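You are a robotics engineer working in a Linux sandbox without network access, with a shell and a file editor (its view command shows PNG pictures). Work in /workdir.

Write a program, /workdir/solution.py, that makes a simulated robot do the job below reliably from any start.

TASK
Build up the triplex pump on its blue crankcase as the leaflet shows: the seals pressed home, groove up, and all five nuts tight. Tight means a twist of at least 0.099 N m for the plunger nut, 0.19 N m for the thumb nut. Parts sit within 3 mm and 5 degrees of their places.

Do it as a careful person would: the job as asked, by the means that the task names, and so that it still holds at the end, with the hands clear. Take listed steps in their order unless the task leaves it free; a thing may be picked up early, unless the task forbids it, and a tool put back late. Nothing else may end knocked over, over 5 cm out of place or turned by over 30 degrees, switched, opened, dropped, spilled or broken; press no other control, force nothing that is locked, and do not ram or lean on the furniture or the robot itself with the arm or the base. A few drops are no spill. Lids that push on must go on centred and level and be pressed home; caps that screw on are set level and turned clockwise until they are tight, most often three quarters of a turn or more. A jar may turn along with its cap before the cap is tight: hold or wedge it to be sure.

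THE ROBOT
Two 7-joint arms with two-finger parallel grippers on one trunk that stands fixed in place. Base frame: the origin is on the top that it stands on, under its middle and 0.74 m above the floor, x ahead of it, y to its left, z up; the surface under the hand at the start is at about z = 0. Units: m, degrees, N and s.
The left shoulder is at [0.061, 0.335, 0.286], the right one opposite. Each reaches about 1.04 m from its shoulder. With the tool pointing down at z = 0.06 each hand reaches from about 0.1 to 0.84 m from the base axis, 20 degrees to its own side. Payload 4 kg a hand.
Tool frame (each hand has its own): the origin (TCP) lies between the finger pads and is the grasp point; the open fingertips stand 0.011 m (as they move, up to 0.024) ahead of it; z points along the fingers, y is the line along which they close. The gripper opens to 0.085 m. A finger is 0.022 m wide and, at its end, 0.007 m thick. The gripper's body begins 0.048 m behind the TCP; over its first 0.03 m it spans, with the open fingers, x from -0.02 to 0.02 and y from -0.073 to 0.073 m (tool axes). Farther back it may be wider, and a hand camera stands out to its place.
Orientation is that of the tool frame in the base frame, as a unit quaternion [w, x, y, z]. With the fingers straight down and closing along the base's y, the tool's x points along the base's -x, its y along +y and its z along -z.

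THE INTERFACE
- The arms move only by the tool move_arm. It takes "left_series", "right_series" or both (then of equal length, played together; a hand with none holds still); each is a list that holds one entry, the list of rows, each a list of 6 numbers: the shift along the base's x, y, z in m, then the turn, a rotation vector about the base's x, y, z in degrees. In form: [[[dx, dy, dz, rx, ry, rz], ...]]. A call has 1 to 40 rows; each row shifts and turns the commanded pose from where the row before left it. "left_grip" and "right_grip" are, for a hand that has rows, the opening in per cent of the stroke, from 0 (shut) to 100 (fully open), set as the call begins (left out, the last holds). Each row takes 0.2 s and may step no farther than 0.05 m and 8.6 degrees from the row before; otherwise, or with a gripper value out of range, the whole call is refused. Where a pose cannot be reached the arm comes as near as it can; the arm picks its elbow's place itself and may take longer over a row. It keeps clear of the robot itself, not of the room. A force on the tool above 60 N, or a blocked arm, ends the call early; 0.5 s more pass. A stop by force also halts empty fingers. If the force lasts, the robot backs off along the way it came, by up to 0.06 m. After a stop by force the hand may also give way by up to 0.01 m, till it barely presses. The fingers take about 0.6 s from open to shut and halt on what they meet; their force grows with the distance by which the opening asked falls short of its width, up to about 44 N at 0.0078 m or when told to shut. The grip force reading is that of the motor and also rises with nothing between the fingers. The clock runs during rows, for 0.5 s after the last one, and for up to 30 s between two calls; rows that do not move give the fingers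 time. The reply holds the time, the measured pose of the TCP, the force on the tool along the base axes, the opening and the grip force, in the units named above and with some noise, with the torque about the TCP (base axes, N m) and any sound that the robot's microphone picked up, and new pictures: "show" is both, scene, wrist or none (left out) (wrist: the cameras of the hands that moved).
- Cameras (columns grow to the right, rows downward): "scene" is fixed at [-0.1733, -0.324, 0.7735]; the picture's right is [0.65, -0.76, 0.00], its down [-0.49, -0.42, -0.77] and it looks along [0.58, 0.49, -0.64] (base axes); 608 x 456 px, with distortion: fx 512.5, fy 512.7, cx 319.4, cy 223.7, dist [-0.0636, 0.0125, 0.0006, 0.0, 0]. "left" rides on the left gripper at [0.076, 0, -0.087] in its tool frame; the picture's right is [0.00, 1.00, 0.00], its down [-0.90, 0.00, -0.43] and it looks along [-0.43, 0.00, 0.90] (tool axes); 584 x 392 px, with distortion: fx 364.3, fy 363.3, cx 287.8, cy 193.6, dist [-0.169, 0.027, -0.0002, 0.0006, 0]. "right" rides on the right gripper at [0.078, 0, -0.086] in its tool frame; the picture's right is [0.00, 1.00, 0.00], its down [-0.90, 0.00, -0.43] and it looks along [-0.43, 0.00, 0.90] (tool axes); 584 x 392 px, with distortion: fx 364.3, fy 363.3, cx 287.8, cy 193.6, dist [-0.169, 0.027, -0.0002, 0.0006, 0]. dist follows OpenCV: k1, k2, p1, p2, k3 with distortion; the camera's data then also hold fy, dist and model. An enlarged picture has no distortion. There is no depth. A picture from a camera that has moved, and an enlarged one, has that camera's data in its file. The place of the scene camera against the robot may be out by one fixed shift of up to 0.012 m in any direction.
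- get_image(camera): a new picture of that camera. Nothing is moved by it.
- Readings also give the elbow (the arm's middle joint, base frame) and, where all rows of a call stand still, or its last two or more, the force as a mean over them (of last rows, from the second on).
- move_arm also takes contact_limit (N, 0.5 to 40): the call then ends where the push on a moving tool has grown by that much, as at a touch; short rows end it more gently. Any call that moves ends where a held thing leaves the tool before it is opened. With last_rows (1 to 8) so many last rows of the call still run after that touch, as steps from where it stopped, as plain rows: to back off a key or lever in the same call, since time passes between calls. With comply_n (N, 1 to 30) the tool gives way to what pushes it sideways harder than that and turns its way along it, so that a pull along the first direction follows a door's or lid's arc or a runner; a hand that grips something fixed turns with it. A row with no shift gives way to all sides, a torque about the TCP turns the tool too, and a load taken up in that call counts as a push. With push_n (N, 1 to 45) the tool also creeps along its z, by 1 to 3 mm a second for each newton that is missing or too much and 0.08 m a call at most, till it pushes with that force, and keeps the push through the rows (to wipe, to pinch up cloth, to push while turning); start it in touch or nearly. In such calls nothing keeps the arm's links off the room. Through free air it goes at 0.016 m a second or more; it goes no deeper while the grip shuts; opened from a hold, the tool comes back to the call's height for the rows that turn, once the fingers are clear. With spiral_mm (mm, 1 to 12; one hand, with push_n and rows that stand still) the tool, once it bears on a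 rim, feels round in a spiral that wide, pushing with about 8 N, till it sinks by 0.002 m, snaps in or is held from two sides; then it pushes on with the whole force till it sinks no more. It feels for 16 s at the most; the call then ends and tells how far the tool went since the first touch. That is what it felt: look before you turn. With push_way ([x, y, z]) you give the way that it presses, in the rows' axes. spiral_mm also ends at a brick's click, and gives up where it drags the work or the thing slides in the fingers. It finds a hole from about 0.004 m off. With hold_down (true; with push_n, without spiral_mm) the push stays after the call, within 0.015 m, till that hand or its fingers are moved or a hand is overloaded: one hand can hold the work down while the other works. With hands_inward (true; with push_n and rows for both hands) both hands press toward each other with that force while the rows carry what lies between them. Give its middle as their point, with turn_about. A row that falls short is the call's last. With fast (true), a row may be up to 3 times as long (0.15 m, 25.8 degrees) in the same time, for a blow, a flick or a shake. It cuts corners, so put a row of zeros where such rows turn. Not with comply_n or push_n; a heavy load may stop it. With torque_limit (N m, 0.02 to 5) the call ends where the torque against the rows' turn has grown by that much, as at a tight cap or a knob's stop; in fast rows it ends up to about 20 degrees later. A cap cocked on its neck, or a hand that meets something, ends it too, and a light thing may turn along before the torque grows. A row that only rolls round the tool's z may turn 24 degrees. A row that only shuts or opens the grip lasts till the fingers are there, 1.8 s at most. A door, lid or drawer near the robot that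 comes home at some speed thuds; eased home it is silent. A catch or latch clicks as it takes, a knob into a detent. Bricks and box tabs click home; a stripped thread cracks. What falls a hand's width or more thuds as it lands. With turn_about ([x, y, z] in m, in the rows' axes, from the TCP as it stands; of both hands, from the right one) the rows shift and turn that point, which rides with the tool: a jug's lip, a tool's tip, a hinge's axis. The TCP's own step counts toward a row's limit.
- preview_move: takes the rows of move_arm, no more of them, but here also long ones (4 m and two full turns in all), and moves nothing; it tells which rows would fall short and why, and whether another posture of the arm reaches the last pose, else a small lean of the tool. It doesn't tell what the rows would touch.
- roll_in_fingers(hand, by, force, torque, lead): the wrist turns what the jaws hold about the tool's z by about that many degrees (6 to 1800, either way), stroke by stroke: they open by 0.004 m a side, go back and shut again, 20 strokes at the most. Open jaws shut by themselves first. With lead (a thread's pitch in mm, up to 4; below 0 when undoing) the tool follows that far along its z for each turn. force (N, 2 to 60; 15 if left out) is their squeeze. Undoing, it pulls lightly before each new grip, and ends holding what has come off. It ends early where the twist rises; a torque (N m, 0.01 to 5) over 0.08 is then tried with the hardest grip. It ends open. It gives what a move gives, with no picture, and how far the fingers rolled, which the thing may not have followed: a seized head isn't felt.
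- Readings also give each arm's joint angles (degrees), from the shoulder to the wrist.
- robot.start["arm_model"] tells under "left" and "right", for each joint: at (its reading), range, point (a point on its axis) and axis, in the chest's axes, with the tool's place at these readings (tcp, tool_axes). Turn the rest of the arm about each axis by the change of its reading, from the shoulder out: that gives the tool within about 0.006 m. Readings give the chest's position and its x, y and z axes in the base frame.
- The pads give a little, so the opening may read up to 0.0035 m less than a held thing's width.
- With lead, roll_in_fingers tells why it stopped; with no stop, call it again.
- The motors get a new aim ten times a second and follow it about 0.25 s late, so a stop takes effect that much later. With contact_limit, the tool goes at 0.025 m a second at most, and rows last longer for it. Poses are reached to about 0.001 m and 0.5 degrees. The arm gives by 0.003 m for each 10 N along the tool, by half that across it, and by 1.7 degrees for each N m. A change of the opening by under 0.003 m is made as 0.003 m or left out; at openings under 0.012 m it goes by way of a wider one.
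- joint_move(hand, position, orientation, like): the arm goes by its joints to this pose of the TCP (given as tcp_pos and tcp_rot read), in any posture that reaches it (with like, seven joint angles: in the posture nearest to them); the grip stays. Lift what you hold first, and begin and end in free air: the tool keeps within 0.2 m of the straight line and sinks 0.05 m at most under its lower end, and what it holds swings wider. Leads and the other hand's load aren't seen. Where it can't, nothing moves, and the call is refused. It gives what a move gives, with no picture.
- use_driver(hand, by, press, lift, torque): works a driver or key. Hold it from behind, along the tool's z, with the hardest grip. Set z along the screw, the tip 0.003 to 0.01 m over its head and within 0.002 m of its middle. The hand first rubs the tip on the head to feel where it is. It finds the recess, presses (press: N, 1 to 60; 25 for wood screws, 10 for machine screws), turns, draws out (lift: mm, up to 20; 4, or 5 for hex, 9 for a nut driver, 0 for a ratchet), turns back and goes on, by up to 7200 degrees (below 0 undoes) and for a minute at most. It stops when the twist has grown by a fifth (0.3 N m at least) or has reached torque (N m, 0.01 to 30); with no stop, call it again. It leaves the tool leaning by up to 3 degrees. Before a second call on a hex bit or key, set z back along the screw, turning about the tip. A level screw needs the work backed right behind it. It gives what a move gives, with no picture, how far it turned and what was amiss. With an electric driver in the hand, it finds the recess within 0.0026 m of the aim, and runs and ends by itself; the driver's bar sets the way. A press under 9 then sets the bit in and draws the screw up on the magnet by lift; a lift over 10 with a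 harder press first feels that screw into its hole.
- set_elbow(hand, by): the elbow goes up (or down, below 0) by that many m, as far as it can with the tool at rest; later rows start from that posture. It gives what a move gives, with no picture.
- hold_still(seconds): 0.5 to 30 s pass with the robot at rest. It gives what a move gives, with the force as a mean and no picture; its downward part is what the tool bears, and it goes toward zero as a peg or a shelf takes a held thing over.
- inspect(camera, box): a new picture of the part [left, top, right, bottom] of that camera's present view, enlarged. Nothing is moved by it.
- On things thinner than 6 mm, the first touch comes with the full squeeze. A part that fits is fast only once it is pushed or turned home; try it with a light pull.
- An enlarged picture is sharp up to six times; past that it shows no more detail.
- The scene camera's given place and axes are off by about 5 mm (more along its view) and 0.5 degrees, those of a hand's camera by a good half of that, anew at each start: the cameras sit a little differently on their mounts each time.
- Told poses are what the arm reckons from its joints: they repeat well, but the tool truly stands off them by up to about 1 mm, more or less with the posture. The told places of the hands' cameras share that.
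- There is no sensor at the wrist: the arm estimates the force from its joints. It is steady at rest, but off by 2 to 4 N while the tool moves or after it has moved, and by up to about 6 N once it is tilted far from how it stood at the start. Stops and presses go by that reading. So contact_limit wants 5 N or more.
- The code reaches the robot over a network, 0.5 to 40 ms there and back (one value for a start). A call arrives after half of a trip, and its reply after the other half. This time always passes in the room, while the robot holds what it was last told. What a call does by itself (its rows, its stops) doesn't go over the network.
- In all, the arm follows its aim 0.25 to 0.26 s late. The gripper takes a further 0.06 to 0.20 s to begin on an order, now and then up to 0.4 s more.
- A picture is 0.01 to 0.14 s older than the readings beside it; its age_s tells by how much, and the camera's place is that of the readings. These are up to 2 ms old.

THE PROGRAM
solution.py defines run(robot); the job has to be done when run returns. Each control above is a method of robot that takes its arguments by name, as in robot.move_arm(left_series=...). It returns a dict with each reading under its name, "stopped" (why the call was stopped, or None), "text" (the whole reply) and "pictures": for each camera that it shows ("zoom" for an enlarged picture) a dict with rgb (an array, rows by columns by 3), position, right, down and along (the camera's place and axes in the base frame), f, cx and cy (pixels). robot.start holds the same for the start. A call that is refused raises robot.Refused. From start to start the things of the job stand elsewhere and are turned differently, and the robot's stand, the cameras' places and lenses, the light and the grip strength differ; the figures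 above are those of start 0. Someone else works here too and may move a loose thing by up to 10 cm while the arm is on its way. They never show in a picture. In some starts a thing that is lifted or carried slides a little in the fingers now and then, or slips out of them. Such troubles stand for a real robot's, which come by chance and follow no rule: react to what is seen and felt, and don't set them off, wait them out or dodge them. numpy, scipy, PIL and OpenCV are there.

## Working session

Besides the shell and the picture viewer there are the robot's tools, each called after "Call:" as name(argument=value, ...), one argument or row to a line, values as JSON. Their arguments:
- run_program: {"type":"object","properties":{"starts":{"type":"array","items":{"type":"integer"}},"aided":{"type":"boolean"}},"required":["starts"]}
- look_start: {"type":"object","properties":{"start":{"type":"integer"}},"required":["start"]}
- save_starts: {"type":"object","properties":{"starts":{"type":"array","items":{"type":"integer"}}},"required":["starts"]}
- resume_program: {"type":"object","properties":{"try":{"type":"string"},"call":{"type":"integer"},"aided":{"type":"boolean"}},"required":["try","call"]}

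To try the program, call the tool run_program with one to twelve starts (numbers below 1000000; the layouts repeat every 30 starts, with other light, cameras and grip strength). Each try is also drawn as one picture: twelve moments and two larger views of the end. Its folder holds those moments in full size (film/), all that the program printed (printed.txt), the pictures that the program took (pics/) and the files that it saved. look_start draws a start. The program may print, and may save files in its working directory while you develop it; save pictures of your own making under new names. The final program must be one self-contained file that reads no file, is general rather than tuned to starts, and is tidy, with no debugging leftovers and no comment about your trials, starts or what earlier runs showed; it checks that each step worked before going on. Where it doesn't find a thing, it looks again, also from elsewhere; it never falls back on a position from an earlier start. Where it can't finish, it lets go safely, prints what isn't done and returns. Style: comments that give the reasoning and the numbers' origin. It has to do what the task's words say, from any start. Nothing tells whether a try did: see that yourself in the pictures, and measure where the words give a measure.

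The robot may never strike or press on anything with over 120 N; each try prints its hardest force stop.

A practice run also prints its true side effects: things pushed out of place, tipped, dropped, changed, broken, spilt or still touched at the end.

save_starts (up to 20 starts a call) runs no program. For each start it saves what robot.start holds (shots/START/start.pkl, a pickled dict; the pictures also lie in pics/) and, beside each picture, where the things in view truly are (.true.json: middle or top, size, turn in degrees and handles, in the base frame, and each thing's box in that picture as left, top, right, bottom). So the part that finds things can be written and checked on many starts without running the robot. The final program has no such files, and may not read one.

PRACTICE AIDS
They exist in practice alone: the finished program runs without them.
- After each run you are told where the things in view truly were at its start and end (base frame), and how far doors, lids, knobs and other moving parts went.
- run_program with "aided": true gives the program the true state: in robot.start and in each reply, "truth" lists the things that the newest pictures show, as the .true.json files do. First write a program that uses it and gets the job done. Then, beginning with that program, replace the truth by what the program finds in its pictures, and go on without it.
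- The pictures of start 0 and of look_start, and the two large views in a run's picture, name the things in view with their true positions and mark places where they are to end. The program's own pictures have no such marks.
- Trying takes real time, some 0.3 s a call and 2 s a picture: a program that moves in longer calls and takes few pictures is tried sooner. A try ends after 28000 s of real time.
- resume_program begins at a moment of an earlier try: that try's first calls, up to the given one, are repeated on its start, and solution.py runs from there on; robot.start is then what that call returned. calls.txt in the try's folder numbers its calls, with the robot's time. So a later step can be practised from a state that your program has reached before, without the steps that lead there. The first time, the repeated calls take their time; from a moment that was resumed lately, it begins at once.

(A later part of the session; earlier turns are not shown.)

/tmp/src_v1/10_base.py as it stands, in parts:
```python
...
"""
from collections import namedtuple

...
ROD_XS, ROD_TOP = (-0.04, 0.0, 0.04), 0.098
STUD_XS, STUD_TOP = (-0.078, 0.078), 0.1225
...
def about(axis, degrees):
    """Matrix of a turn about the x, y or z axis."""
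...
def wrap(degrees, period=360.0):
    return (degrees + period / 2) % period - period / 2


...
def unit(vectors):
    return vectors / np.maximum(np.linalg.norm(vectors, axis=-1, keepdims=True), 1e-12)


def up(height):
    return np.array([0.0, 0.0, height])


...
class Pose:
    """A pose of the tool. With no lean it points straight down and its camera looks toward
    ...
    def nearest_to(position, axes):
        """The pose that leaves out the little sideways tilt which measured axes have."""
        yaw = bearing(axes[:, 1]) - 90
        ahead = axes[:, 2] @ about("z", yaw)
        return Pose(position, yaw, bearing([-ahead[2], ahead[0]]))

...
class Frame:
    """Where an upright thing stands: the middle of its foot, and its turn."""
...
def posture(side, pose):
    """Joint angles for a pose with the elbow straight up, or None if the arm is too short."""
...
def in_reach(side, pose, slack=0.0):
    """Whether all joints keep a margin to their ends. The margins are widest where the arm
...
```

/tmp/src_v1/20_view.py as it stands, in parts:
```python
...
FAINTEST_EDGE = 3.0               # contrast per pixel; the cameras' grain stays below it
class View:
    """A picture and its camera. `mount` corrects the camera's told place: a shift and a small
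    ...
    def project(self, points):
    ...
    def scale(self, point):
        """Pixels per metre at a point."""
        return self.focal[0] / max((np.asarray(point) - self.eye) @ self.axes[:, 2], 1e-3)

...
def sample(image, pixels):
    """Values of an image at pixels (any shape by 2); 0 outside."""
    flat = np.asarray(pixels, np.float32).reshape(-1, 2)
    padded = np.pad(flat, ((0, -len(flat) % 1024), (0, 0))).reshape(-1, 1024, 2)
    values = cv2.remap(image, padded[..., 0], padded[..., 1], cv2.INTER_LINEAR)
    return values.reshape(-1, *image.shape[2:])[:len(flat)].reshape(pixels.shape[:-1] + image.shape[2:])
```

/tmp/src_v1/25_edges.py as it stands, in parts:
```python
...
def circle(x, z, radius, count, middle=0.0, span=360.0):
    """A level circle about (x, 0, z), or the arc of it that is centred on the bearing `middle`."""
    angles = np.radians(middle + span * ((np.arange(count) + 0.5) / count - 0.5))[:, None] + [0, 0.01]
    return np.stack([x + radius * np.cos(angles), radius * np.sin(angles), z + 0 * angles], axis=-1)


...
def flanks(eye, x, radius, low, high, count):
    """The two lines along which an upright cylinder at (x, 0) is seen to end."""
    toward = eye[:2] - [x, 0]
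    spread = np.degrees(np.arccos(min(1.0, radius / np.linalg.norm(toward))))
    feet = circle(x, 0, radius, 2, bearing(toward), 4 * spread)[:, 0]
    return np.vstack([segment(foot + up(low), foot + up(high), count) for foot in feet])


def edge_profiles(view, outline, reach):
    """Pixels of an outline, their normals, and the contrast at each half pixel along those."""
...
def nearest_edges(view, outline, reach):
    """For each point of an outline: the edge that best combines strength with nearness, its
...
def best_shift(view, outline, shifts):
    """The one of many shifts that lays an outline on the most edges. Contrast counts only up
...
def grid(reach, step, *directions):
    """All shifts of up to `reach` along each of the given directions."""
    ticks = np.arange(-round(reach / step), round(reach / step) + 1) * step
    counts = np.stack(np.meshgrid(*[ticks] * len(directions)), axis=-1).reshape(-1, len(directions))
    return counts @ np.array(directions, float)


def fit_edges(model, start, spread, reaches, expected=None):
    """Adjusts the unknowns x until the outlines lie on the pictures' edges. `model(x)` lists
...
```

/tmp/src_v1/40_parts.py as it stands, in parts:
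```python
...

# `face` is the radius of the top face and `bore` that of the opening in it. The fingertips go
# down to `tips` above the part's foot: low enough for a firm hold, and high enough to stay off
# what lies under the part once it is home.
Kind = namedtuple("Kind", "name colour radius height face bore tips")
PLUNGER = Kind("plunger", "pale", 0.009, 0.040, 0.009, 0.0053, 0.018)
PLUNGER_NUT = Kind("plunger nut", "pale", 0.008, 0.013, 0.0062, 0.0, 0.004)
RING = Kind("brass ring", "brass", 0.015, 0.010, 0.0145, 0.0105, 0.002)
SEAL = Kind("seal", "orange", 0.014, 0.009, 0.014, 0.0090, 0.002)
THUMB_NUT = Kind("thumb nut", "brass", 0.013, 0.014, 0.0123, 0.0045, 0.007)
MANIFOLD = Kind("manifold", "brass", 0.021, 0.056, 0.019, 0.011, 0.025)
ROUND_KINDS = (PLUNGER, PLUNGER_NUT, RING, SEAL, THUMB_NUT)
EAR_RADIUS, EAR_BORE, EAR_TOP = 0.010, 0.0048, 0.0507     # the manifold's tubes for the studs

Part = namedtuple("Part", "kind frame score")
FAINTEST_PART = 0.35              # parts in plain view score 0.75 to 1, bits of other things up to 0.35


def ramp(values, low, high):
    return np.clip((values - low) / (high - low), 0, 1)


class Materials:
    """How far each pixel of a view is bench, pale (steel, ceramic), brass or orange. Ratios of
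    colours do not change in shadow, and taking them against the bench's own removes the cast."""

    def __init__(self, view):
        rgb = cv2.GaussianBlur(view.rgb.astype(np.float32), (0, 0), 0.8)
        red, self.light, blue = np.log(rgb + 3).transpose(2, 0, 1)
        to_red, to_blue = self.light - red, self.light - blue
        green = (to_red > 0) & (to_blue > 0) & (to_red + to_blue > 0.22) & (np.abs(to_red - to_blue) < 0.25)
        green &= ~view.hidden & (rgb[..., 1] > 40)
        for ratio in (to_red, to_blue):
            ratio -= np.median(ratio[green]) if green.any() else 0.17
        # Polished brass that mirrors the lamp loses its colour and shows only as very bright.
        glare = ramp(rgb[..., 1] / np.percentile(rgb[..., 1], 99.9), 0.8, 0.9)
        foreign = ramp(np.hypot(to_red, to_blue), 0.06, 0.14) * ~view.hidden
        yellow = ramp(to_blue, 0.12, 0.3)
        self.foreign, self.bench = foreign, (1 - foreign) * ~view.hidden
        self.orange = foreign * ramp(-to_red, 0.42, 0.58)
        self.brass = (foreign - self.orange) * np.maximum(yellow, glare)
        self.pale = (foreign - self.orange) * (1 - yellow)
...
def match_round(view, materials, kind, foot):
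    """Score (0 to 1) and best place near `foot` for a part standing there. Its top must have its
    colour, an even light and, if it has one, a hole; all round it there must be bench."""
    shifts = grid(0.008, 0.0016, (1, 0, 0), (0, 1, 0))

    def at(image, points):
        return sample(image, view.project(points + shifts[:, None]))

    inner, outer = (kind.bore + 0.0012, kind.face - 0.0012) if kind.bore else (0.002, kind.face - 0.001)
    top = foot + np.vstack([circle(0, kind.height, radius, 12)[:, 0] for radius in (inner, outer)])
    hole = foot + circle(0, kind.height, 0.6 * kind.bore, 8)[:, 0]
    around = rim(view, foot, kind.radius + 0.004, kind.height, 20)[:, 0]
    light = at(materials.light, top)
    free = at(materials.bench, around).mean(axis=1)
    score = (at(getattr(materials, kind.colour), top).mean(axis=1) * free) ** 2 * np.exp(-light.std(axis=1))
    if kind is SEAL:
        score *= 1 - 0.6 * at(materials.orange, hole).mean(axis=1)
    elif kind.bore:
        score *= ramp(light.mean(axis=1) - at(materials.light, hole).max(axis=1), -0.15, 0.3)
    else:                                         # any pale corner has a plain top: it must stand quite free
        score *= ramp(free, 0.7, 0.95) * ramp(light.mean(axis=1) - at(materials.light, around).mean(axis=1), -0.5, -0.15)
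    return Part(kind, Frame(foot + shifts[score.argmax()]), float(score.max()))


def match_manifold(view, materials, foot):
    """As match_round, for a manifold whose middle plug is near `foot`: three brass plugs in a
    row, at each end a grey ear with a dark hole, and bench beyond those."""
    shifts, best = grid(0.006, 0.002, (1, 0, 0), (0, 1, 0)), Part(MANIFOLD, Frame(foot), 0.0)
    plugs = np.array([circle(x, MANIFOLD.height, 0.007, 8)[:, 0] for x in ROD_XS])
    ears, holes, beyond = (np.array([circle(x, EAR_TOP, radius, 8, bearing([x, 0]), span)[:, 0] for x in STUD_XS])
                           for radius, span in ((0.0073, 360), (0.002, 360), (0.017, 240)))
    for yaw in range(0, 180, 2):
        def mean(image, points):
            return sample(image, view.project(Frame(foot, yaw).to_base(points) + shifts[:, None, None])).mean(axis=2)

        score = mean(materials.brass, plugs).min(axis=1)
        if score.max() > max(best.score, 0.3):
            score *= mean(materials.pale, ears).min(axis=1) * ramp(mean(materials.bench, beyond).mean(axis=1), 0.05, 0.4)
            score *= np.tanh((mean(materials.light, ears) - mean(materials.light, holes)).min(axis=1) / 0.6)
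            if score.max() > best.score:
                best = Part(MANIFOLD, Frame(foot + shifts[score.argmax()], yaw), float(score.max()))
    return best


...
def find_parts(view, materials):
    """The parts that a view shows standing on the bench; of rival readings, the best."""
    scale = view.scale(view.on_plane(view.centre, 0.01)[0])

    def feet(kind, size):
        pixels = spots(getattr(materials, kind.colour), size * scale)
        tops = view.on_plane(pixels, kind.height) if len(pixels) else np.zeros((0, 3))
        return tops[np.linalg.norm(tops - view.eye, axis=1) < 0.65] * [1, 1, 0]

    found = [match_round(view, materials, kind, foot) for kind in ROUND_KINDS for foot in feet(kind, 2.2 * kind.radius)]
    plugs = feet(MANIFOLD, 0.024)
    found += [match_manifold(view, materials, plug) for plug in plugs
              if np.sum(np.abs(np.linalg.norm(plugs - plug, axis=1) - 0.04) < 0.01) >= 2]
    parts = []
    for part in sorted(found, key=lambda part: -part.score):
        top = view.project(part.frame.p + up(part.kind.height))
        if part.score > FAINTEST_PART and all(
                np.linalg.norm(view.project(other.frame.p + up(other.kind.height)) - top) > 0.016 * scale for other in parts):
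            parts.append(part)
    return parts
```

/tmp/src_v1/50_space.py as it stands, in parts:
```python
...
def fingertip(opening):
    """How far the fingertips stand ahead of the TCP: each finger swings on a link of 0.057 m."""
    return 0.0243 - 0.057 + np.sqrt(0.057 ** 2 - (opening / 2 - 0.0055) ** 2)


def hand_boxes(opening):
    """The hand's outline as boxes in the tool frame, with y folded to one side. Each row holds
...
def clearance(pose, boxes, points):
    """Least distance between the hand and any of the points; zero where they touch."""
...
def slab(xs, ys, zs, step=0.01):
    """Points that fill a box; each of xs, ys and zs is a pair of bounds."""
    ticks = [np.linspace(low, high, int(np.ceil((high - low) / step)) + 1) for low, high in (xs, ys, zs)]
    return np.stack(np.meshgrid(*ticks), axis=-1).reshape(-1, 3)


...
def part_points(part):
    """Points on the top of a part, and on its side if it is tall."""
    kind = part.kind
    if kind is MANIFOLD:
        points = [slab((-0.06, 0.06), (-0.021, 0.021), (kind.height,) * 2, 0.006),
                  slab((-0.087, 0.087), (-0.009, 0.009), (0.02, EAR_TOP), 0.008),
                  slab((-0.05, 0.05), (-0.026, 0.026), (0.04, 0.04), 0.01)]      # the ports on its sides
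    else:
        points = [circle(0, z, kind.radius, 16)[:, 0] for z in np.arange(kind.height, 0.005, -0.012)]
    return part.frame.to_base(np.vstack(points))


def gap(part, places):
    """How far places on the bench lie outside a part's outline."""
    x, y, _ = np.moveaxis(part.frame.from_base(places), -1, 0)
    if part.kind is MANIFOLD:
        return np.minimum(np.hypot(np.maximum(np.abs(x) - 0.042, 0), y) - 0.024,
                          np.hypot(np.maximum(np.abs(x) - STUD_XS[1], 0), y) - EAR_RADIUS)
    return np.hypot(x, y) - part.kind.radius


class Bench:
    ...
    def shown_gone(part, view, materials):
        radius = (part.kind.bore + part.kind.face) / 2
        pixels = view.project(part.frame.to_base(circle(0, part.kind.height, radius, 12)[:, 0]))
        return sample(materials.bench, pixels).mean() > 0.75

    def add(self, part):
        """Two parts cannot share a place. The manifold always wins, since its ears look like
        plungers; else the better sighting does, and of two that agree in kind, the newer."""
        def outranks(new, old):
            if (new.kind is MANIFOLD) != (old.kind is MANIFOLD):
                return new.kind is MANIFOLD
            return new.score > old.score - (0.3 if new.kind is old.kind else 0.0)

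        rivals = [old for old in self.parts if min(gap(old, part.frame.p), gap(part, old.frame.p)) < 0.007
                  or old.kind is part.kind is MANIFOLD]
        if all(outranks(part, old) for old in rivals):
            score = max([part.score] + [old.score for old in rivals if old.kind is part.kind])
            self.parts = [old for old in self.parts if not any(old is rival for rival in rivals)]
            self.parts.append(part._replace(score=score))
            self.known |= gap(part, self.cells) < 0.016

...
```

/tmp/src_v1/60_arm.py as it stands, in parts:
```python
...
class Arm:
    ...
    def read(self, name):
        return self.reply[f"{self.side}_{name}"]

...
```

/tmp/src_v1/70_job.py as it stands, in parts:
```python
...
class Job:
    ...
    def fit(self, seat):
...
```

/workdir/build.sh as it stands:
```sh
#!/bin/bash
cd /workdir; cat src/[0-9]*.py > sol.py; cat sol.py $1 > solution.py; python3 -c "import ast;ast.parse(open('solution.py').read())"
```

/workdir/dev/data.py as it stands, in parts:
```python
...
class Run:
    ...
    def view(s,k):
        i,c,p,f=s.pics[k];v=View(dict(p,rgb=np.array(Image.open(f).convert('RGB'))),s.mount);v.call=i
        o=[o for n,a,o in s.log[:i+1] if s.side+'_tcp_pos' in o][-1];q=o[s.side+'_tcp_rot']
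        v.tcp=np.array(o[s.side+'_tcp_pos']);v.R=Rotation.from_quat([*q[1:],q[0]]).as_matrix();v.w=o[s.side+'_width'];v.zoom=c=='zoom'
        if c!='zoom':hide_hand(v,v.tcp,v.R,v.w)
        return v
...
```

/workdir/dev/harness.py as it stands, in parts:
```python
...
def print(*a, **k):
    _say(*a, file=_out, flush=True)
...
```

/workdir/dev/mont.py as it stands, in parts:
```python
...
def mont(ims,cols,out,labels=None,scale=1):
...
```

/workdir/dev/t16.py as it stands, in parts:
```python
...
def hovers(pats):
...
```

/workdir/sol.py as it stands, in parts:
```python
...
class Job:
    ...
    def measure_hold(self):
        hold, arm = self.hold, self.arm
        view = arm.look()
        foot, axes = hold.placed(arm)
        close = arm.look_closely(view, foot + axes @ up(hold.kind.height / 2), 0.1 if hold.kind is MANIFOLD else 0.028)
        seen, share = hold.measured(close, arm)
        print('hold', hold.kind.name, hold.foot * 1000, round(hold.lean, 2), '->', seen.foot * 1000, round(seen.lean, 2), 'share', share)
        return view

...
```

```bash
cd /workdir && python3 - <<'E'
import re
p='src/40_parts.py'; s=open(p).read()
a=s.index('# `face` is the radius'); b=s.index('def ramp(')
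new='''# `face` is the radius of the top face and `bore` that of the opening in it. The fingertips go
# down to `tips` above the part's foot: low enough for a firm hold, and high enough to stay off
# what lies under the part once it is home. `section` lists the corners of half a cut along the
# axis, as radius and height in mm.
Kind = namedtuple("Kind", "name colour radius height face bore tips section")
PLUNGER = Kind("plunger", "pale", 0.009, 0.040, 0.009, 0.0053, 0.018, (
    (4.25, 1.1), (5.4, 0), (9, 0.2), (9, 39.8), (5.4, 40), (4.25, 38.9)))
PLUNGER_NUT = Kind("plunger nut", "pale", 0.008, 0.013, 0.0062, 0.0, 0.004, (
    (0, 10), (4.2, 10), (4.2, 1.1), (5.3, 0), (8, 0.3), (8, 11.2), (6.5, 13), (0, 13)))
RING = Kind("brass ring", "brass", 0.015, 0.010, 0.0145, 0.0105, 0.002, (
    (9.6, 1.3), (10.8, 0), (14.9, 0.3), (14.9, 9.7), (10.8, 10), (9.6, 8.7)))
SEAL = Kind("seal", "orange", 0.014, 0.009, 0.014, 0.0090, 0.002, (
    (9.2, 1.2), (10.4, 0), (14, 0.4), (14, 8.4), (13.4, 9), (11.7, 6), (10.1, 9), (9.2, 9)))
THUMB_NUT = Kind("thumb nut", "brass", 0.013, 0.014, 0.0123, 0.0045, 0.007, (
    (4.2, 1.1), (5.3, 0), (8, 0.2), (8, 4), (12.9, 4.4), (12.6, 13.8), (4.6, 14)))
MANIFOLD = Kind("manifold", "brass", 0.021, 0.056, 0.019, 0.011, 0.025, ())
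ROUND_KINDS = (PLUNGER, PLUNGER_NUT, RING, SEAL, THUMB_NUT)
REVERSIBLE = (PLUNGER, RING)      # their two ends are alike
EAR_RADIUS, EAR_BORE, EAR_TOP = 0.010, 0.0055, 0.0507     # the manifold's tubes for the studs
HEAD_RADIUS, HEAD_TOP = 0.018, 0.050                      # its three cylinder heads

FAINTEST_PART = 0.35              # parts in plain view score 0.75 to 1, bits of other things up to 0.35
UPRIGHT, LYING, HEADLONG = 0, 90, 180


class Part:
    """A part at rest, with `place` under its middle. `tip` is how far its top has tipped over
    toward `yaw`, and `score` how surely it was seen."""

    def __init__(self, kind, place, yaw=0.0, tip=UPRIGHT, score=1.0):
        self.kind, self.place, self.yaw, self.tip, self.score = kind, np.array(place, float), yaw, tip, score
        self.centre = self.place + up(kind.radius if tip == LYING else kind.height / 2)
        self.axes = about("z", yaw) @ about("y", tip)

    def moved(self, shift, turn=0.0):
        return Part(self.kind, self.place + shift, self.yaw + turn, self.tip, self.score)

    def to_base(self, points):
        """From the part's own frame, whose origin is the middle of its foot."""
        return (points - up(self.kind.height / 2)) @ self.axes.T + self.centre

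    def from_base(self, points):
        return (points - self.centre) @ self.axes + up(self.kind.height / 2)


'''
s=s[:a]+new+s[b:]
s=s.replace('Part(kind, Frame(foot + shifts[score.argmax()]), float(score.max()))','Part(kind, foot + shifts[score.argmax()], score=float(score.max()))')
s=s.replace('Part(MANIFOLD, Frame(foot), 0.0)','Part(MANIFOLD, foot, score=0.0)')
s=s.replace('Part(MANIFOLD, Frame(foot + shifts[score.argmax()], yaw), float(score.max()))','Part(MANIFOLD, foot + shifts[score.argmax()], yaw, score=float(score.max()))')
s=s.replace('part.frame.p','part.place').replace('other.frame.p','other.place')
open(p,'w').write(s)
E
cat > src/45_shape.py <<'E'


# ---------------------------------------------------------------------------------------------
# A close look at a part

@lru_cache(maxsize=None)
def solid(kind):
    """A kind's half section as a picture of ten pixels to the mm. It is a little thinner than the
    part, so that its surface does not hide its own edges."""
    corners = np.round(10 * np.array(kind.section)).astype(np.int32) + [0, 10]
    return cv2.erode(cv2.fillPoly(np.zeros((430, 170), np.float32), [corners], 1), np.ones((5, 5)))


def part_outline(kind, eye):
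    """The edges of a part that can be seen from `eye`, both in its own frame, about 1.5 mm apart."""
    if kind is MANIFOLD:
        return np.vstack([circle(x, HEAD_TOP, HEAD_RADIUS, 40) for x in ROD_XS]
                         + [circle(x, EAR_TOP, radius, 30) for x in STUD_XS for radius in (EAR_RADIUS, EAR_BORE)])
    corners = np.array(kind.section) / 1000
    wall = corners[corners[:, 0] > kind.radius - 0.0005, 1]
    edges = np.vstack([circle(0, z, radius, int(4000 * radius)) for radius, z in corners if radius > 0]
                      + [flanks(eye, 0, kind.radius, wall.min(), wall.max(), int(np.ptp(wall) / 0.0015))])
    rays = edges[:, :1] + unit(eye - edges[:, :1]) * np.arange(0.0004, 0.045, 0.0004)[:, None]
    cut = np.stack([np.hypot(rays[..., 0], rays[..., 1]), rays[..., 2] + 0.001], axis=-1)
    return edges[sample(solid(kind), 1e4 * cut).max(axis=1) < 0.5]


def evidence(view, outline):
    """Number of points of an outline that lie on an edge, less those that do not."""
    _, _, steps, contrast = edge_profiles(view, outline, 3)
    on, beside = contrast[:, np.abs(steps) <= 1].max(axis=1), contrast.min(axis=1)
    return float(np.sum(2 * ramp(on - beside, 0.5 * FAINTEST_EDGE, 1.5 * FAINTEST_EDGE) - 1))


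def locate(view, guesses, reach):
    """Fits the best of some guesses at a part to an enlarged picture, where it may be off by
    `reach`. Returns the part, the evidence for it, and the share of its outline that fits."""
    shifts = grid(reach, 0.0005, (1, 0, 0), (0, 1, 0))

    def outline_of(part):
        return part_outline(part.kind, part.from_base(view.eye))

    laid = [(*best_shift(view, part.to_base(outline_of(part))[::2], shifts), part) for part in guesses]
    shift, _, part = max(laid, key=lambda fit: fit[1])
    part = part.moved(shift)
    for reaches in ((4, 3, 3), (2, 1.5)):
        outline = outline_of(part)
        x, share = fit_edges(lambda x: [(view, part.moved(x[:3], x[3]).to_base(outline))],
                             np.zeros(4), [0.002, 0.002, 0.0005, 5.0], reaches)
        part = part.moved(x[:3], x[3])
    return part, evidence(view, part.to_base(outline)), share
E
sed -i 's/^from collections import namedtuple/from collections import namedtuple\nfrom functools import lru_cache/' src/10_base.py
./build.sh
cat > dev/t18.py <<'E'
from t16 import *
def shrink(v,scale,at):
    f=min(1,scale/v.scale(at))
    rgb=cv2.resize(v.rgb,None,fx=f,fy=f,interpolation=cv2.INTER_AREA);fx=rgb.shape[1]/v.rgb.shape[1];fy=rgb.shape[0]/v.rgb.shape[0]
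    w=View(dict(rgb=rgb,f=v.focal[0]*fx,fy=v.focal[1]*fy,cx=(v.centre[0]+.5)*fx-.5,cy=(v.centre[1]+.5)*fy-.5,position=v.eye,right=v.axes[:,0],down=v.axes[:,1],along=v.axes[:,2]))
    w.tcp,w.R,w.w,w.call=v.tcp,v.R,v.w,v.call
    return w
def draw(v,o,c,rad=.022,N=300):
    s=v.scale(c)*rad;m=v.project(c);k=N/(2*s)
    im=cv2.warpAffine(v.rgb,np.array([[k,0,N/2-k*m[0]],[0,k,N/2-k*m[1]]]),(N,N),flags=cv2.INTER_CUBIC)
    for p in (v.project(o[:,0])-m)*k+N/2: cv2.circle(im,(int(p[0]*8),int(p[1]*8)),5,(255,0,255),-1,cv2.LINE_AA,3)
    return im
if __name__=='__main__':
    rng=np.random.default_rng(0);res={}
    for r,v,kind,t,held in hovers(['012_start*']):
        if held or t['centre'][2]>.03: continue
        c=np.array(t['centre'])*[1,1,0];v=shrink(v,4900,c);g=c+np.r_[rng.normal(0,.002,2),0]
        out=[]
        for gs in ([Part(kind,g,t['yaw'])],[Part(kind,g,0,180)],[Part(kind,g,y,90) for y in range(0,360,20)])[:1 if kind is MANIFOLD else 3]:
            p,e,s=locate(v,gs,.006);out.append(f"{e:4.0f}/{s:.2f}")
            if p.tip==(180 if t['tilt']>90 else 0): err=((p.place-c)*1000).round(1)
        res.setdefault(kind.name,[]).append(f"{r.d[14:]:>2} t{t['tilt']} {' '.join(out)} {err}")
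    for k,L in res.items(): print(k,*L[::1 if len(L)<9 else 2],sep='\n  ')
E
time python3 dev/t18.py
```

```text
Traceback (most recent call last):
  File "/workdir/dev/t18.py", line 20, in <module>
    p,e,s=locate(v,gs,.006);out.append(f"{e:4.0f}/{s:.2f}")
          ~~~~~~^^^^^^^^^^^
TypeError: locate() takes 2 positional arguments but 3 were given

real	0m0.459s
user	0m0.591s
sys	0m0.068s
```

```bash
cd /workdir && cat > src/65_grip.py <<'E'


# ---------------------------------------------------------------------------------------------
# Gripping a part

PAD = 0.011                       # half the width of a finger
FLOOR_GAP = 0.002                 # the fingertips stay this far above the bench
# Leaning further, the camera or the wrist would come within 0.02 m of the bench. The two leans
# are a quarter turn apart: gripped at one and set down at the other, a lying part stands up.
LEAN_BACK, LEAN_FORTH = -55, 35
TRUE_ENOUGH = 4                   # a part that leans less than this in the fingers can go on its seat


def open_width(kind):
    """Jaws that pass a part with 8 mm on each side."""
    return 2 * kind.radius + 0.016


def corner_height(pose, kind):
    """Height of the lowest corner of the fingertips, closed on a part."""
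    return pose.p[2] + pose.R[2, 2] * fingertip(2 * kind.radius) - PAD * abs(pose.R[2, 0])


def grip_pose(part, yaw, lean):
    """The pads touch a part along two lines beside its axis. A leaning fingertip has one low
    corner, which must stay off the bench both now and after a quarter turn; so the axis is laid
    `edge` from that corner, and `depth` inside the pad."""
    kind, slant = part.kind, abs(np.sin(np.radians(lean)))
    if part.tip != LYING:
        edge, depth = PAD * (1 - abs(lean) / 60), 0.0
        point = part.place + up(kind.tips if part.tip == UPRIGHT else 0.0)
    elif slant > 0.5:
        point, edge, depth = part.centre, min(0.018, (kind.radius - 0.003) / slant), 0.0012
    else:
        point, edge, depth = part.centre, PAD, 0.005
    pose = Pose(point, yaw, lean)
    pose = pose.moved(-pose.R @ [np.sign(lean) * (PAD - edge), 0, fingertip(2 * kind.radius) - depth])
    return pose.moved(up(max(0.0, FLOOR_GAP - corner_height(pose, kind))))


def hover_pose(pose):
    """From here the camera has the whole of the part that the pose is to grip in its picture."""
    return pose.moved(up(0.07) + 0.015 * pose.R[:, 0])


class Hold:
    """How a part sits in the fingers: its middle in the tool frame, and the lean that the tool
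    would need to have it upright."""

    def __init__(self, kind, centre, lean):
        self.kind, self.centre = kind, np.array(centre, float)
        self.lean = wrap(lean, 180 if kind in REVERSIBLE else 360)
        self.axes = Pose(up(0), 0, self.lean).R.T

    @staticmethod
    def of(part, pose):
        """The hold that jaws closing at a pose get; they push the part to their middle."""
        tip = part.tip if abs(wrap(pose.yaw - part.yaw)) < 90 else -part.tip
        return Hold(part.kind, (part.centre - pose.p) @ pose.R * [1, 0, 1], pose.lean + tip)

    def to_tool(self, points):
        """From the part's own frame."""
        return (points - up(self.kind.height / 2)) @ self.axes.T + self.centre

    def to_base(self, points, arm):
        return self.to_tool(points) @ arm.R.T + arm.p

    def pose_for(self, centre, yaw, lean):
        pose = Pose(centre, yaw, lean)
        return pose.moved(-pose.R @ self.centre)

    def setting_down(self):
        """The tool's lean, and the part's tip, for setting it down as near upright as can be. A
        part let go within 10 degrees of a flat side settles on that."""
        tip = next(tip for tip in (0, 90, -90, 180) if LEAN_BACK - 10 <= wrap(self.lean - tip) <= LEAN_FORTH + 10)
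        return float(np.clip(wrap(self.lean - tip), LEAN_BACK - 2, LEAN_FORTH + 2)), tip

    def relays(self):
        """How often the part has to be set down and gripped anew before it can go on its seat."""
        return 0 if abs(self.lean) < TRUE_ENOUGH else 1 + abs(self.setting_down()[1]) // 90

    def boxes(self):
        radius = self.kind.radius
        half = (STUD_XS[1] + EAR_RADIUS, 0.028) if self.kind is MANIFOLD else (radius, radius)
        corners = self.to_tool(slab((-half[0], half[0]), (-half[1], half[1]), (0, self.kind.height), step=1.0))
        low, high = corners.min(axis=0), corners.max(axis=0)
        return np.vstack([hand_boxes(2 * radius), [low[0], high[0], -1.0, high[1], high[2]]])

    def measured(self, view, arm):
        """The hold as an enlarged picture shows it, and the share of the outline that fits."""
        eye = ((view.eye - arm.p) @ arm.R - self.centre) @ self.axes + up(self.kind.height / 2)
        outline = part_outline(self.kind, eye)

        def model(x):
            yield view, Hold(self.kind, x[:3], x[3]).to_base(outline, arm)

        expected = np.r_[self.centre, self.lean]
        shift, _ = best_shift(view, self.to_base(outline, arm), grid(0.008, 0.0005, arm.R[:, 0], arm.R[:, 2]))
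        start = expected + np.r_[shift @ arm.R, 0]
        x, share = fit_edges(model, start, [0.003, 0.001, 0.003, 4.0], (6, 4, 3, 2, 2, 1.5), expected)
        return Hold(self.kind, x[:3], x[3]), share


def room_to_grip(side, part, pose, points):
    """Least clearance of the open hand at a part, or 0 where the arm cannot do it."""
    boxes, hover = hand_boxes(open_width(part.kind)), hover_pose(pose)
    if not (in_reach(side, pose) and in_reach(side, hover, 0.5)):
        return 0.0
    return min(clearance(pose, boxes, points), clearance(hover, boxes, points),
               4 * clearance(pose, boxes[2:], part_points(part)))


def grips(side, part, points):
    """Costs and poses of the ways to grip a part: best with few relays to follow, roomy, and with
    the wrist near the middle of its range."""
    points = points[np.linalg.norm(points - part.place, axis=1) < 0.5]
    yaws = part.yaw + np.array([0, 180]) if part.kind is MANIFOLD or part.tip == LYING else np.arange(0, 360, 10)
    leans = {UPRIGHT: (0, 8, -8, 16, -16, 24, -24, 32, -32, -40), LYING: (LEAN_BACK, LEAN_FORTH, 0, 16, -16),
             HEADLONG: (LEAN_BACK, LEAN_FORTH, 0, 16, -16, -32)}[part.tip]
    options = []
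    for rank, lean in enumerate(leans):
        for pose in (grip_pose(part, yaw, lean) for yaw in yaws):
            cost = 1.5 * Hold.of(part, pose).relays() + rank / 10
            if all(cost < other for other, _ in options):
                room = room_to_grip(side, part, pose, points)
                if room > 0.003:
                    options.append((cost + 0.008 / min(room, 0.025) + abs(posture(side, pose)[6]) / 500, pose))
    return options
E
python3 - <<'E'
p='/workdir/src/50_space.py'; s=open(p).read()
s=s.replace('''    """Points on the top of a part, and on its side if it is tall."""''','''    """Points on the outside of a part."""''')
s=s.replace('''        points = [circle(0, z, kind.radius, 16)[:, 0] for z in np.arange(kind.height, 0.005, -0.012)]
    return part.frame.to_base(np.vstack(points))''','''        points = [circle(0, z, kind.radius, 16)[:, 0] for z in np.linspace(0, kind.height, 2 + int(kind.height / 0.015))]
    return part.to_base(np.vstack(points))''')
s=s.replace('''    x, y, _ = np.moveaxis(part.frame.from_base(places), -1, 0)
''','''    x, y, _ = np.moveaxis(Frame(part.place, part.yaw).from_base(places), -1, 0)
''')
s=s.replace('''    return np.hypot(x, y) - part.kind.radius
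''','''    if part.tip == LYING:
        return np.maximum(np.abs(x) - part.kind.height / 2, np.abs(y) - part.kind.radius)
    return np.hypot(x, y) - part.kind.radius
''')
s=s.replace('''view.project(part.frame.to_base(circle(0, part.kind.height, radius, 12)[:, 0]))''','''view.project(part.to_base(circle(0, 0.7 * part.kind.height, radius, 12)[:, 0]))''')
s=s.replace('part.frame.p','part.place').replace('old.frame.p','old.place')
s=s.replace('''            score = max([part.score] + [old.score for old in rivals if old.kind is part.kind])
''','''            part.score = max([part.score] + [old.score for old in rivals if old.kind is part.kind])
''').replace('self.parts.append(part._replace(score=score))','self.parts.append(part)')
open(p,'w').write(s)
E
./build.sh; time python3 dev/t18.py
```

```text
plunger
   0 t0  137/0.85  139/0.84  -75/0.11 [0.8 0.6 0.8]
   0 t0  118/0.74  119/0.74  -62/0.14 [ 0.7 -0.1  0.5]
   0 t0  118/0.75  119/0.76  -61/0.14 [0.3 0.6 0.6]
   1 t0  137/0.74  136/0.77  -32/0.19 [-0.7  0.2  0.5]
   1 t0  114/0.50  116/0.51  -38/0.18 [-0.9 -0.4  0.3]
  13 t0  117/0.76  117/0.77  -56/0.14 [-0.3 -0.9  0.4]
  13 t0  143/0.59  143/0.59  -60/0.19 [-1.2 -0.7  0.6]
   4 t0  128/0.83  128/0.84  -67/0.11 [0.6 0.2 0.2]
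   4 t0   97/0.54   98/0.53  -43/0.26 [0.7 0.1 0.2]
plunger nut
   0 t0   68/0.71   25/0.29   24/0.19 [ 0.6 -0.4  0.1]
   0 t0   74/0.73   32/0.33   23/0.31 [1.2 0.6 0.3]
   1 t0   63/0.49   25/0.27   23/0.30 [-1.2 -0.5  0.3]
  13 t0   69/0.67   28/0.37   22/0.25 [-0.9  0.4  0.2]
  13 t0   80/0.79   37/0.43   25/0.33 [-0.4  1.   0.3]
   4 t0   67/0.72   23/0.29   26/0.30 [ 1.5 -0.8  0.2]
   4 t0   79/0.78   23/0.34   20/0.30 [0.1 0.3 0.3]
brass ring
   0 t0  197/0.72  196/0.70   -6/0.16 [ 0.9  0.3 -0.7]
   0 t0  197/0.69  197/0.70    6/0.22 [ 0.4  0.1 -0.7]
   1 t0  194/0.74  194/0.75   -2/0.17 [-0.9  0.6 -0.3]
   1 t0  188/0.72  187/0.73   -8/0.17 [-0.8  0.3 -0.4]
   1 t0  190/0.75  191/0.77    2/0.23 [-0.7 -1.3 -1. ]
  13 t0  196/0.72  195/0.70  -24/0.20 [-0.1  0.5 -0.4]
   4 t0  195/0.72  190/0.72  -10/0.19 [ 0.6  0.8 -0.5]
   4 t0  196/0.72  197/0.73    2/0.17 [ 1.7 -0.6 -0.9]
   4 t0  193/0.74  195/0.75  -15/0.15 [ 0.1  0.7 -0.4]
seal
   0 t0  277/0.79  162/0.54   85/0.23 [0.9 0.3 0.3]
   0 t0  278/0.79  164/0.48   51/0.25 [1.7 1.2 0.9]
   0 t0  278/0.78  177/0.56   49/0.26 [1.4 0.7 0.3]
   1 t0  280/0.76  161/0.57   67/0.27 [-0.6  0.1  0.6]
   1 t0  278/0.80  168/0.54   54/0.30 [0.2 0.4 0.9]
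   1 t0  280/0.80  169/0.56   55/0.23 [-0.3  0.4  0.4]
  13 t0  276/0.79  167/0.55   53/0.27 [-0.5 -0.2  0.4]
  13 t0  279/0.78  163/0.52   73/0.25 [-0.9 -0.1  0.3]
manifold
   0 t0  237/0.46 [ 0.9  0.3 -0. ]
   1 t0  230/0.48 [ 0.2 -0.2 -0. ]
thumb nut
   0 t0  106/0.65    0/0.34   20/0.24 [0.3 0.  0.4]
   0 t0  110/0.67   16/0.36   32/0.25 [ 0.2 -0.5  0.3]
   0 t180   95/0.42  140/0.36   42/0.25 [0.4 0.5 0.4]
   0 t180   96/0.39  141/0.38   45/0.31 [0.9 0.2 0.4]
   1 t0  110/0.69   15/0.38   20/0.25 [-1.  -0.6  0.5]
   1 t0  107/0.68    9/0.37   23/0.24 [-1.  -0.2  0.5]
real	0m10.307s
user	0m10.128s
sys	0m0.351s
```

```bash
cd /workdir && cat > dev/t19.py <<'E'
# joint fit of section corners
from t18 import *
data={}
for r,v,kind,t,held in hovers(['012_start*']):
    if held or t['centre'][2]>.03: continue
    c=np.array(t['centre'])*[1,1,0];w=shrink(v,4900,c)
    p,e,s=locate(w,[Part(kind,c,t['yaw'] if kind is MANIFOLD else 0,180 if t['tilt']>90 and kind not in REVERSIBLE else 0)],.004)
    data.setdefault(kind,[]).append((w,p))
ims=[]
for kind,L in data.items():
    if kind is MANIFOLD: continue
    L=L[::1+len(L)//10];sec=np.array(kind.section,float)/1000;n=len(sec)
    O=[]
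    for v,p in L:
        o=part_outline(kind,p.from_base(v.eye));rz=np.stack([np.hypot(o[:,0,0],o[:,0,1]),o[:,0,2]],1)
        d=np.linalg.norm(rz[:,None]-sec[None],axis=-1);idx=np.where((d.min(1)<1e-6)&(abs(o[:,1,2]-o[:,0,2])<1e-9),d.argmin(1),n);O.append((o,idx))
    def model(x):
        D=np.vstack([x[:2*n].reshape(n,2),[0,0]])
        for (v,p),(o,idx),s in zip(L,O,x[2*n:].reshape(-1,3)):
            q=o+unit(o*[1,1,0])*D[idx,0][:,None,None]+up(1)*D[idx,1][:,None,None]
            yield v,p.moved(s-up(p.place[2])).to_base(q)
    sp=np.array([[.0004,.00002 if z in(0,kind.height) else .0004] for r_,z in sec.round(6)]).ravel()
    x,sh=fit_edges(model,np.zeros(2*n+3*len(L)),np.r_[sp,[.001,.001,.0001]*len(L)],(3,2,2,1.5,1.5))
    M=list(model(x));found=np.concatenate([(lambda e:e[2]&(np.linalg.norm(e[0]-v.project(o[:,0]),axis=1)<.8))(nearest_edges(v,o,2)) for v,o in M]);I=np.concatenate([i for o,i in O])
    print(kind.name,round(sh,2),*[f"({a*1000:.2f},{b*1000:.2f}):{found[I==k].mean() if (I==k).any() else 0:.1f}" for k,(a,b) in enumerate(sec+x[:2*n].reshape(n,2))],'flank',found[I==n].mean().round(1))
    for k in (0,2): ims.append(draw(*M[k],L[k][1].centre,.02))
mont(ims,5,'view/a.png')
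E
python3 dev/t19.py
```

```text
plunger 0.8 (4.25,1.10):0.0 (5.40,0.00):0.0 (9.10,0.07):1.0 (9.09,39.49):1.0 (5.37,40.01):0.7 (4.31,39.01):0.9 flank 0.7
plunger nut 0.74 (0.00,10.00):0.0 (4.20,10.00):0.0 (4.20,1.10):0.0 (5.30,0.00):0.0 (8.07,0.47):0.7 (8.05,11.45):0.8 (6.56,13.00):1.0 (0.00,13.00):0.0 flank 0.3
brass ring 0.91 (9.59,1.34):1.0 (10.80,0.00):0.0 (15.01,0.69):0.9 (14.57,9.95):1.0 (10.73,10.00):1.0 (9.56,8.66):0.9 flank 0.5
seal 0.85 (9.30,1.17):0.9 (10.40,0.00):0.0 (14.10,0.38):0.9 (13.99,7.93):0.7 (13.28,9.01):0.8 (11.76,5.94):0.8 (10.14,9.00):1.0 (9.23,8.99):1.0 flank 0.8
thumb nut 0.77 (4.38,0.56):0.8 (5.34,-0.00):0.5 (8.47,-0.35):1.0 (8.25,4.22):0.4 (13.25,4.65):0.8 (12.62,13.93):0.9 (4.66,14.00):1.0 flank 0.2
```

View /workdir/view/a.png

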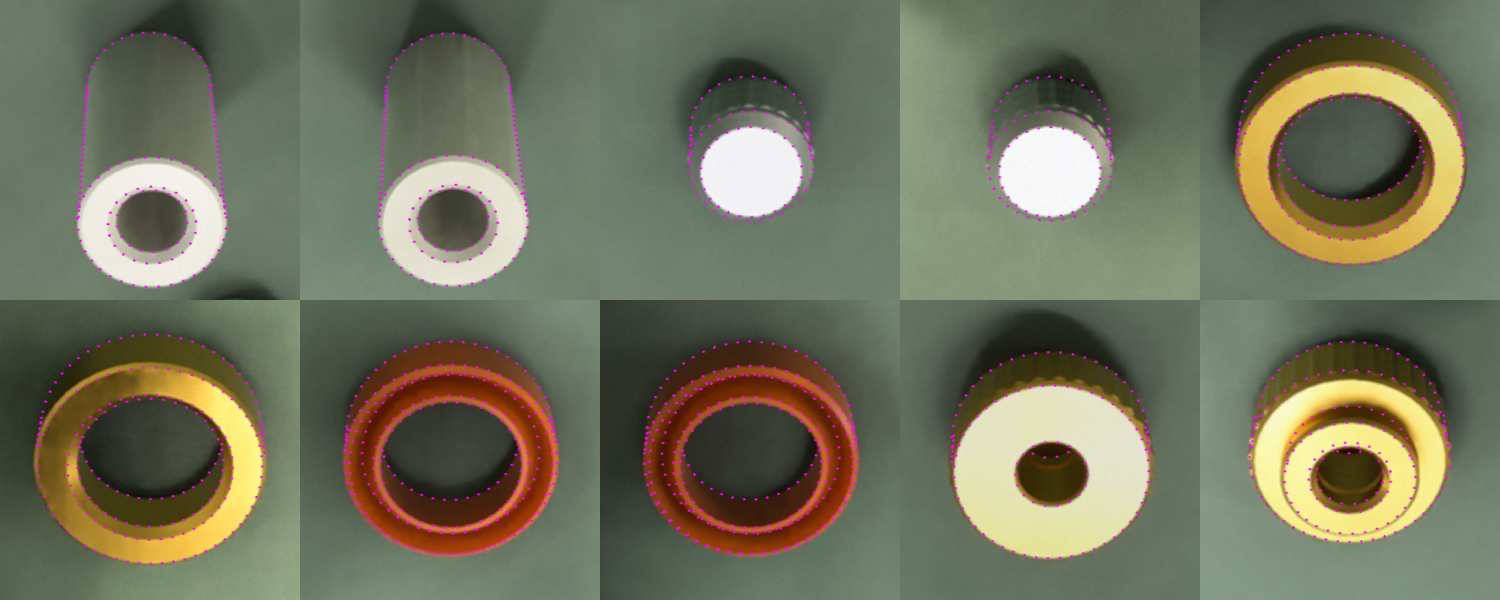

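```bash
cd /workdir && python3 - <<'E'
p='/workdir/src/40_parts.py'; s=open(p).read()
s=s.replace("(4.25, 1.1), (5.4, 0), (9, 0.2), (9, 39.8), (5.4, 40), (4.25, 38.9)","(4.3, 1), (5.35, 0), (8.5, 0), (9.05, 0.5), (9.05, 39.5), (8.5, 40), (5.35, 40), (4.3, 39)")
s=s.replace("(8, 0.3), (8, 11.2), (6.5, 13), (0, 13)","(7.6, 0), (8.05, 0.5), (8.05, 11.45), (6.55, 13), (0, 13)")
s=s.replace("(9.6, 1.3), (10.8, 0), (14.9, 0.3), (14.9, 9.7), (10.8, 10), (9.6, 8.7)","(9.55, 1.3), (10.75, 0), (14.5, 0), (15, 0.6), (15, 9.4), (14.5, 10), (10.75, 10), (9.55, 8.7)")
s=s.replace("(9.2, 1.2), (10.4, 0), (14, 0.4), (14, 8.4), (13.4, 9), (11.7, 6), (10.1, 9), (9.2, 9)","(9.25, 1.2), (10.4, 0), (13.5, 0), (14.05, 0.5), (14.05, 8.3), (13.4, 9), (11.75, 6), (10.15, 9), (9.25, 9)")
s=s.replace("(4.2, 1.1), (5.3, 0), (8, 0.2), (8, 4), (12.9, 4.4), (12.6, 13.8), (4.6, 14)","(4.2, 1), (5.2, 0), (8.1, 0), (8.3, 4), (12.5, 4), (13.1, 4.6), (13.1, 13.4), (12.55, 14), (4.65, 14), (4.1, 13.5)")
open(p,'w').write(s)
E
./build.sh; python3 dev/t19.py
cat > dev/t20.py <<'E'
from t18 import *
from types import SimpleNamespace as NS
res={};ims=[]
for r,v,kind,t,held in hovers(sys.argv[1:]):
    if not held: continue
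    c=np.array(t['centre']);arm=NS(p=v.tcp,R=v.R);lean=Pose.nearest_to(v.tcp,v.R).lean
    nom=Hold.of(Part(kind,up(0)),grip_pose(Part(kind,up(0)),0,round(lean)))
    if t['tilt']>90: nom=Hold(kind,nom.centre,nom.lean+180)
    h,s=nom.measured(shrink(v,7000,c),arm);tr=(c-v.tcp)@v.R
    res.setdefault(kind.name,[]).append(f"{r.d[14:]:>2}#{v.call} slid{((h.centre-nom.centre)*1000).round(1)} err{((h.centre-tr)*1000).round(1)} lean {wrap(h.lean-lean,180):.1f} tilt {t['tilt']} sh {s:.2f}")
for k,L in res.items(): print(k,*L,sep='\n  ')
E
python3 dev/t20.py '012_start*'
```

```text
plunger 0.79 (4.30,1.00):0.0 (5.35,0.00):0.0 (8.60,0.00):0.8 (9.08,0.71):1.0 (9.06,39.97):1.0 (9.06,39.99):1.0 (5.56,40.01):0.3 (4.29,39.50):0.9 flank 0.7
plunger nut 0.75 (0.00,10.00):0.0 (4.20,10.00):0.0 (4.20,1.10):0.0 (5.30,0.00):0.0 (7.85,0.00):0.8 (8.10,0.57):0.7 (8.05,11.47):0.8 (6.56,13.00):1.0 (0.00,13.00):0.0 flank 0.3
brass ring 0.88 (9.60,1.36):0.9 (10.46,-0.00):1.0 (14.69,0.00):1.0 (15.02,0.77):0.9 (14.98,9.21):0.8 (14.56,10.00):1.0 (10.73,10.00):1.0 (9.56,8.69):0.9 flank 0.5
seal 0.85 (9.31,1.16):1.0 (10.40,0.00):0.0 (13.50,0.00):0.0 (14.11,0.43):0.9 (13.99,7.93):0.7 (13.28,9.01):0.8 (11.76,5.95):0.8 (10.14,9.00):1.0 (9.23,8.99):1.0 flank 0.8
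thumb nut 0.77 (4.35,0.71):0.8 (5.15,-0.00):0.7 (8.49,-0.00):1.0 (8.71,4.00):0.5 (12.57,3.84):1.0 (13.31,4.94):0.7 (13.29,12.81):0.7 (12.61,14.00):1.0 (4.65,14.01):1.0 (4.40,13.58):0.7 flank 0.2
plunger
   0#39 slid[ 0.1 -0.6 -1.4] err[-0.8 -1.4 -0.9] lean 0.3 tilt 0 sh 0.54
   0#53 slid[ 1.2  0.3 -1.4] err[-0.4 -0.4 -1.5] lean 0.2 tilt 0 sh 0.60
   0#66 slid[-0.  -0.4 -1. ] err[-0.9 -1.  -1. ] lean 0.9 tilt 1 sh 0.55
   0#80 slid[ 2.1 -0.2 -1.1] err[-0.2 -0.9 -0.5] lean -0.3 tilt 1 sh 0.57
   0#93 slid[-0.9 -0.5 -1.5] err[-0.4 -0.7 -0.5] lean 0.2 tilt 0 sh 0.49
   1#40 slid[ 0.1  0.2 -1.3] err[-0.7 -0.1 -0.5] lean 0.5 tilt 0 sh 0.41
   1#54 slid[ 2.3 -0.1 -1.7] err[-0.8  0.1 -0.5] lean -0.0 tilt 0 sh 0.54
   1#67 slid[ 0.7  0.3 -1.5] err[-1.   0.4 -1.1] lean 0.1 tilt 0 sh 0.55
   1#81 slid[ 0.2 -0.3 -1.6] err[-1.6 -0.3 -0.7] lean -0.0 tilt 0 sh 0.59
   1#94 slid[-0.3  0.3 -0.7] err[-0.3  0.9 -0.8] lean 0.5 tilt 0 sh 0.54
  13#38 slid[-0.8 -0.2 -2. ] err[-0.2 -0.5 -0.9] lean 0.4 tilt 0 sh 0.57
  13#52 slid[ 0.2 -0.3 -1.2] err[-0.7  0.3 -0.8] lean 0.2 tilt 0 sh 0.51
  13#66 slid[-2.1  0.2 -2.6] err[-1.1  0.  -1.6] lean 0.1 tilt 0 sh 0.64
  13#79 slid[ 0.2 -0.2 -0.8] err[-0.2 -0.6 -0.5] lean 0.5 tilt 0 sh 0.56
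   4#39 slid[-3.1  0.  -3.2] err[-2.3  0.9 -3.2] lean -1.0 tilt 0 sh 0.29
   4#53 slid[ 1.9 -0.6 -7.1] err[ 3.7 -0.3 -5.4] lean 0.1 tilt 0 sh 0.38
   4#69 slid[-2.9  0.6 -1.8] err[ 0.7  0.3 -2.5] lean -0.2 tilt 0 sh 0.63
   4#82 slid[ 8.8 -0.3 -8.6] err[ 9.9  0.1 -8.9] lean -0.4 tilt 0 sh 0.33
plunger nut
   0#107 slid[-2.3 -0.7 -0.8] err[-1.6 -1.5 -0.3] lean 1.0 tilt 0 sh 0.61
   0#127 slid[-1.7 -0.7 -1. ] err[-0.8 -0.7 -0.5] lean 1.1 tilt 1 sh 0.57
   0#149 slid[-0.8 -0.3 -1.7] err[-0.5 -0.9 -1.4] lean 1.6 tilt 0 sh 0.57
   1#108 slid[-0.  0. -1.] err[-0.9  0.4 -0.3] lean 1.2 tilt 0 sh 0.56
   1#130 slid[-0.6  0.1 -0.5] err[-1.2  0.2 -0.4] lean 1.1 tilt 0 sh 0.58
   1#153 slid[-0.7  0.2 -1. ] err[-1.1  0.5 -0.4] lean 1.2 tilt 0 sh 0.63
  13#93 slid[-0.6 -0.1 -0.4] err[-0.9  0.5  0.4] lean 0.9 tilt 0 sh 0.64
  13#113 slid[-0.2 -0.3 -0.4] err[-0.2  0.1 -0.5] lean 0.8 tilt 1 sh 0.64
  13#137 slid[ 1.4  0.3 -1.2] err[-1.   0.7 -0.4] lean 0.5 tilt 0 sh 0.66
  13#150 slid[-0.4  0.  -0.6] err[-0.8 -0.1 -0.8] lean 1.0 tilt 0 sh 0.62
   4#96 slid[-2.1 -1.  -0.4] err[-0.2 -0.2  0.4] lean 1.1 tilt 0 sh 0.58
   4#118 slid[-0.8 -1.2 -2.9] err[-0.  -1.3  0.1] lean 0.9 tilt 0 sh 0.53
   4#140 slid[-1.6 -0.  -1.2] err[-0.3  0.2 -0.5] lean -1.5 tilt 1 sh 0.33
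brass ring
   0#171 slid[-1.1 -0.6 -0.1] err[-0.7 -0.8 -0.5] lean 0.1 tilt 0 sh 0.71
   0#185 slid[-0.8 -0.7 -1.1] err[-1.4 -0.9 -0.7] lean -0.0 tilt 0 sh 0.74
   0#199 slid[ 1.  -0.5 -0.6] err[-0.3 -1.3 -0.2] lean -0.3 tilt 0 sh 0.68
   0#212 slid[-1.  -0.8 -0.2] err[-1.6 -1.1 -0. ] lean 0.0 tilt 1 sh 0.71
   1#175 slid[-4.9  0.3 -0.1] err[-1.   0.8  0. ] lean -0.3 tilt 0 sh 0.69
   1#189 slid[ 3.1  0.1 -1.6] err[-1.7 -0.1  0.3] lean -0.3 tilt 0 sh 0.72
   1#202 slid[-0.8 -0.  -0.7] err[-1.4  0.3  0. ] lean -0.5 tilt 0 sh 0.64
   1#216 slid[-1.3 -0.6  0.2] err[-1.5 -0.5  0.6] lean -0.7 tilt 0 sh 0.61
   1#229 slid[-0.8 -0.  -0.7] err[-1.1 -0.  -0.5] lean -0.1 tilt 0 sh 0.65
  13#170 slid[ 0.1 -0.2 -1.2] err[-1.  -0.4 -0.7] lean -0.1 tilt 0 sh 0.81
  13#184 slid[-0.9 -0.2 -0.3] err[-0.5  0.4 -0.1] lean -0.0 tilt 0 sh 0.82
  13#198 slid[-0.2 -0.  -0.9] err[ 0.1  0.1 -0.4] lean -0.1 tilt 0 sh 0.77
   4#182 slid[-0.2 -1.4 -0.5] err[ 0.4 -1.2 -0. ] lean -0.1 tilt 0 sh 0.70
   4#218 slid[-0.2 -0.5 -0.1] err[-0.2  0.1 -0.5] lean -0.2 tilt 0 sh 0.63
   4#259 slid[-0.7 -1.2 -0.9] err[ 0.3 -1.  -0.4] lean -0.3 tilt 180 sh 0.70
seal
   0#226 slid[-1.3 -0.7 -0.3] err[-1.8 -1.4 -0.4] lean 0.1 tilt 0 sh 0.53
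   0#243 slid[ 3.6 -0.5 -0.7] err[-0.8 -1.4 -0.1] lean 1.2 tilt 1 sh 0.59
   0#261 slid[-3.9 -0.3 -0.3] err[-1.2 -0.4 -0.5] lean 0.0 tilt 1 sh 0.54
   1#243 slid[-1.2 -0.1 -1.4] err[-1.2  0.4 -0.4] lean 0.3 tilt 0 sh 0.53
   1#260 slid[ 1.   0.1 -0.8] err[-1.4  0.4 -0.5] lean 0.4 tilt 0 sh 0.59
   1#276 slid[-1.4 -0.1 -1.2] err[-1.1 -0.4  0. ] lean 0.7 tilt 0 sh 0.62
  13#212 slid[-0.9 -0.  -0.7] err[-1.1 -0.2 -0.4] lean 0.6 tilt 0 sh 0.57
  13#227 slid[-1.   0.   0.7] err[-0.7 -0.4  0.2] lean 0.2 tilt 0 sh 0.67
thumb nut
   0#292 slid[-1.9 -0.5 -1.5] err[-1.2 -1.3 -0.9] lean 0.7 tilt 0 sh 0.58
   0#334 slid[ 2.4  0.4 -1.8] err[ 0.3 -0.1 -1.2] lean 0.1 tilt 179 sh 0.44
   0#347 slid[-0.5 -0.4 -0.7] err[-1.5 -1.1 -0.2] lean 0.1 tilt 180 sh 0.50
   1#306 slid[ 0.2  0.5 -0.9] err[-1.1  0.7 -0.9] lean 0.7 tilt 0 sh 0.58
   1#328 slid[ 0.3  0.3 -0.8] err[-0.7 -0.2 -0.2] lean 0.5 tilt 0 sh 0.54
```

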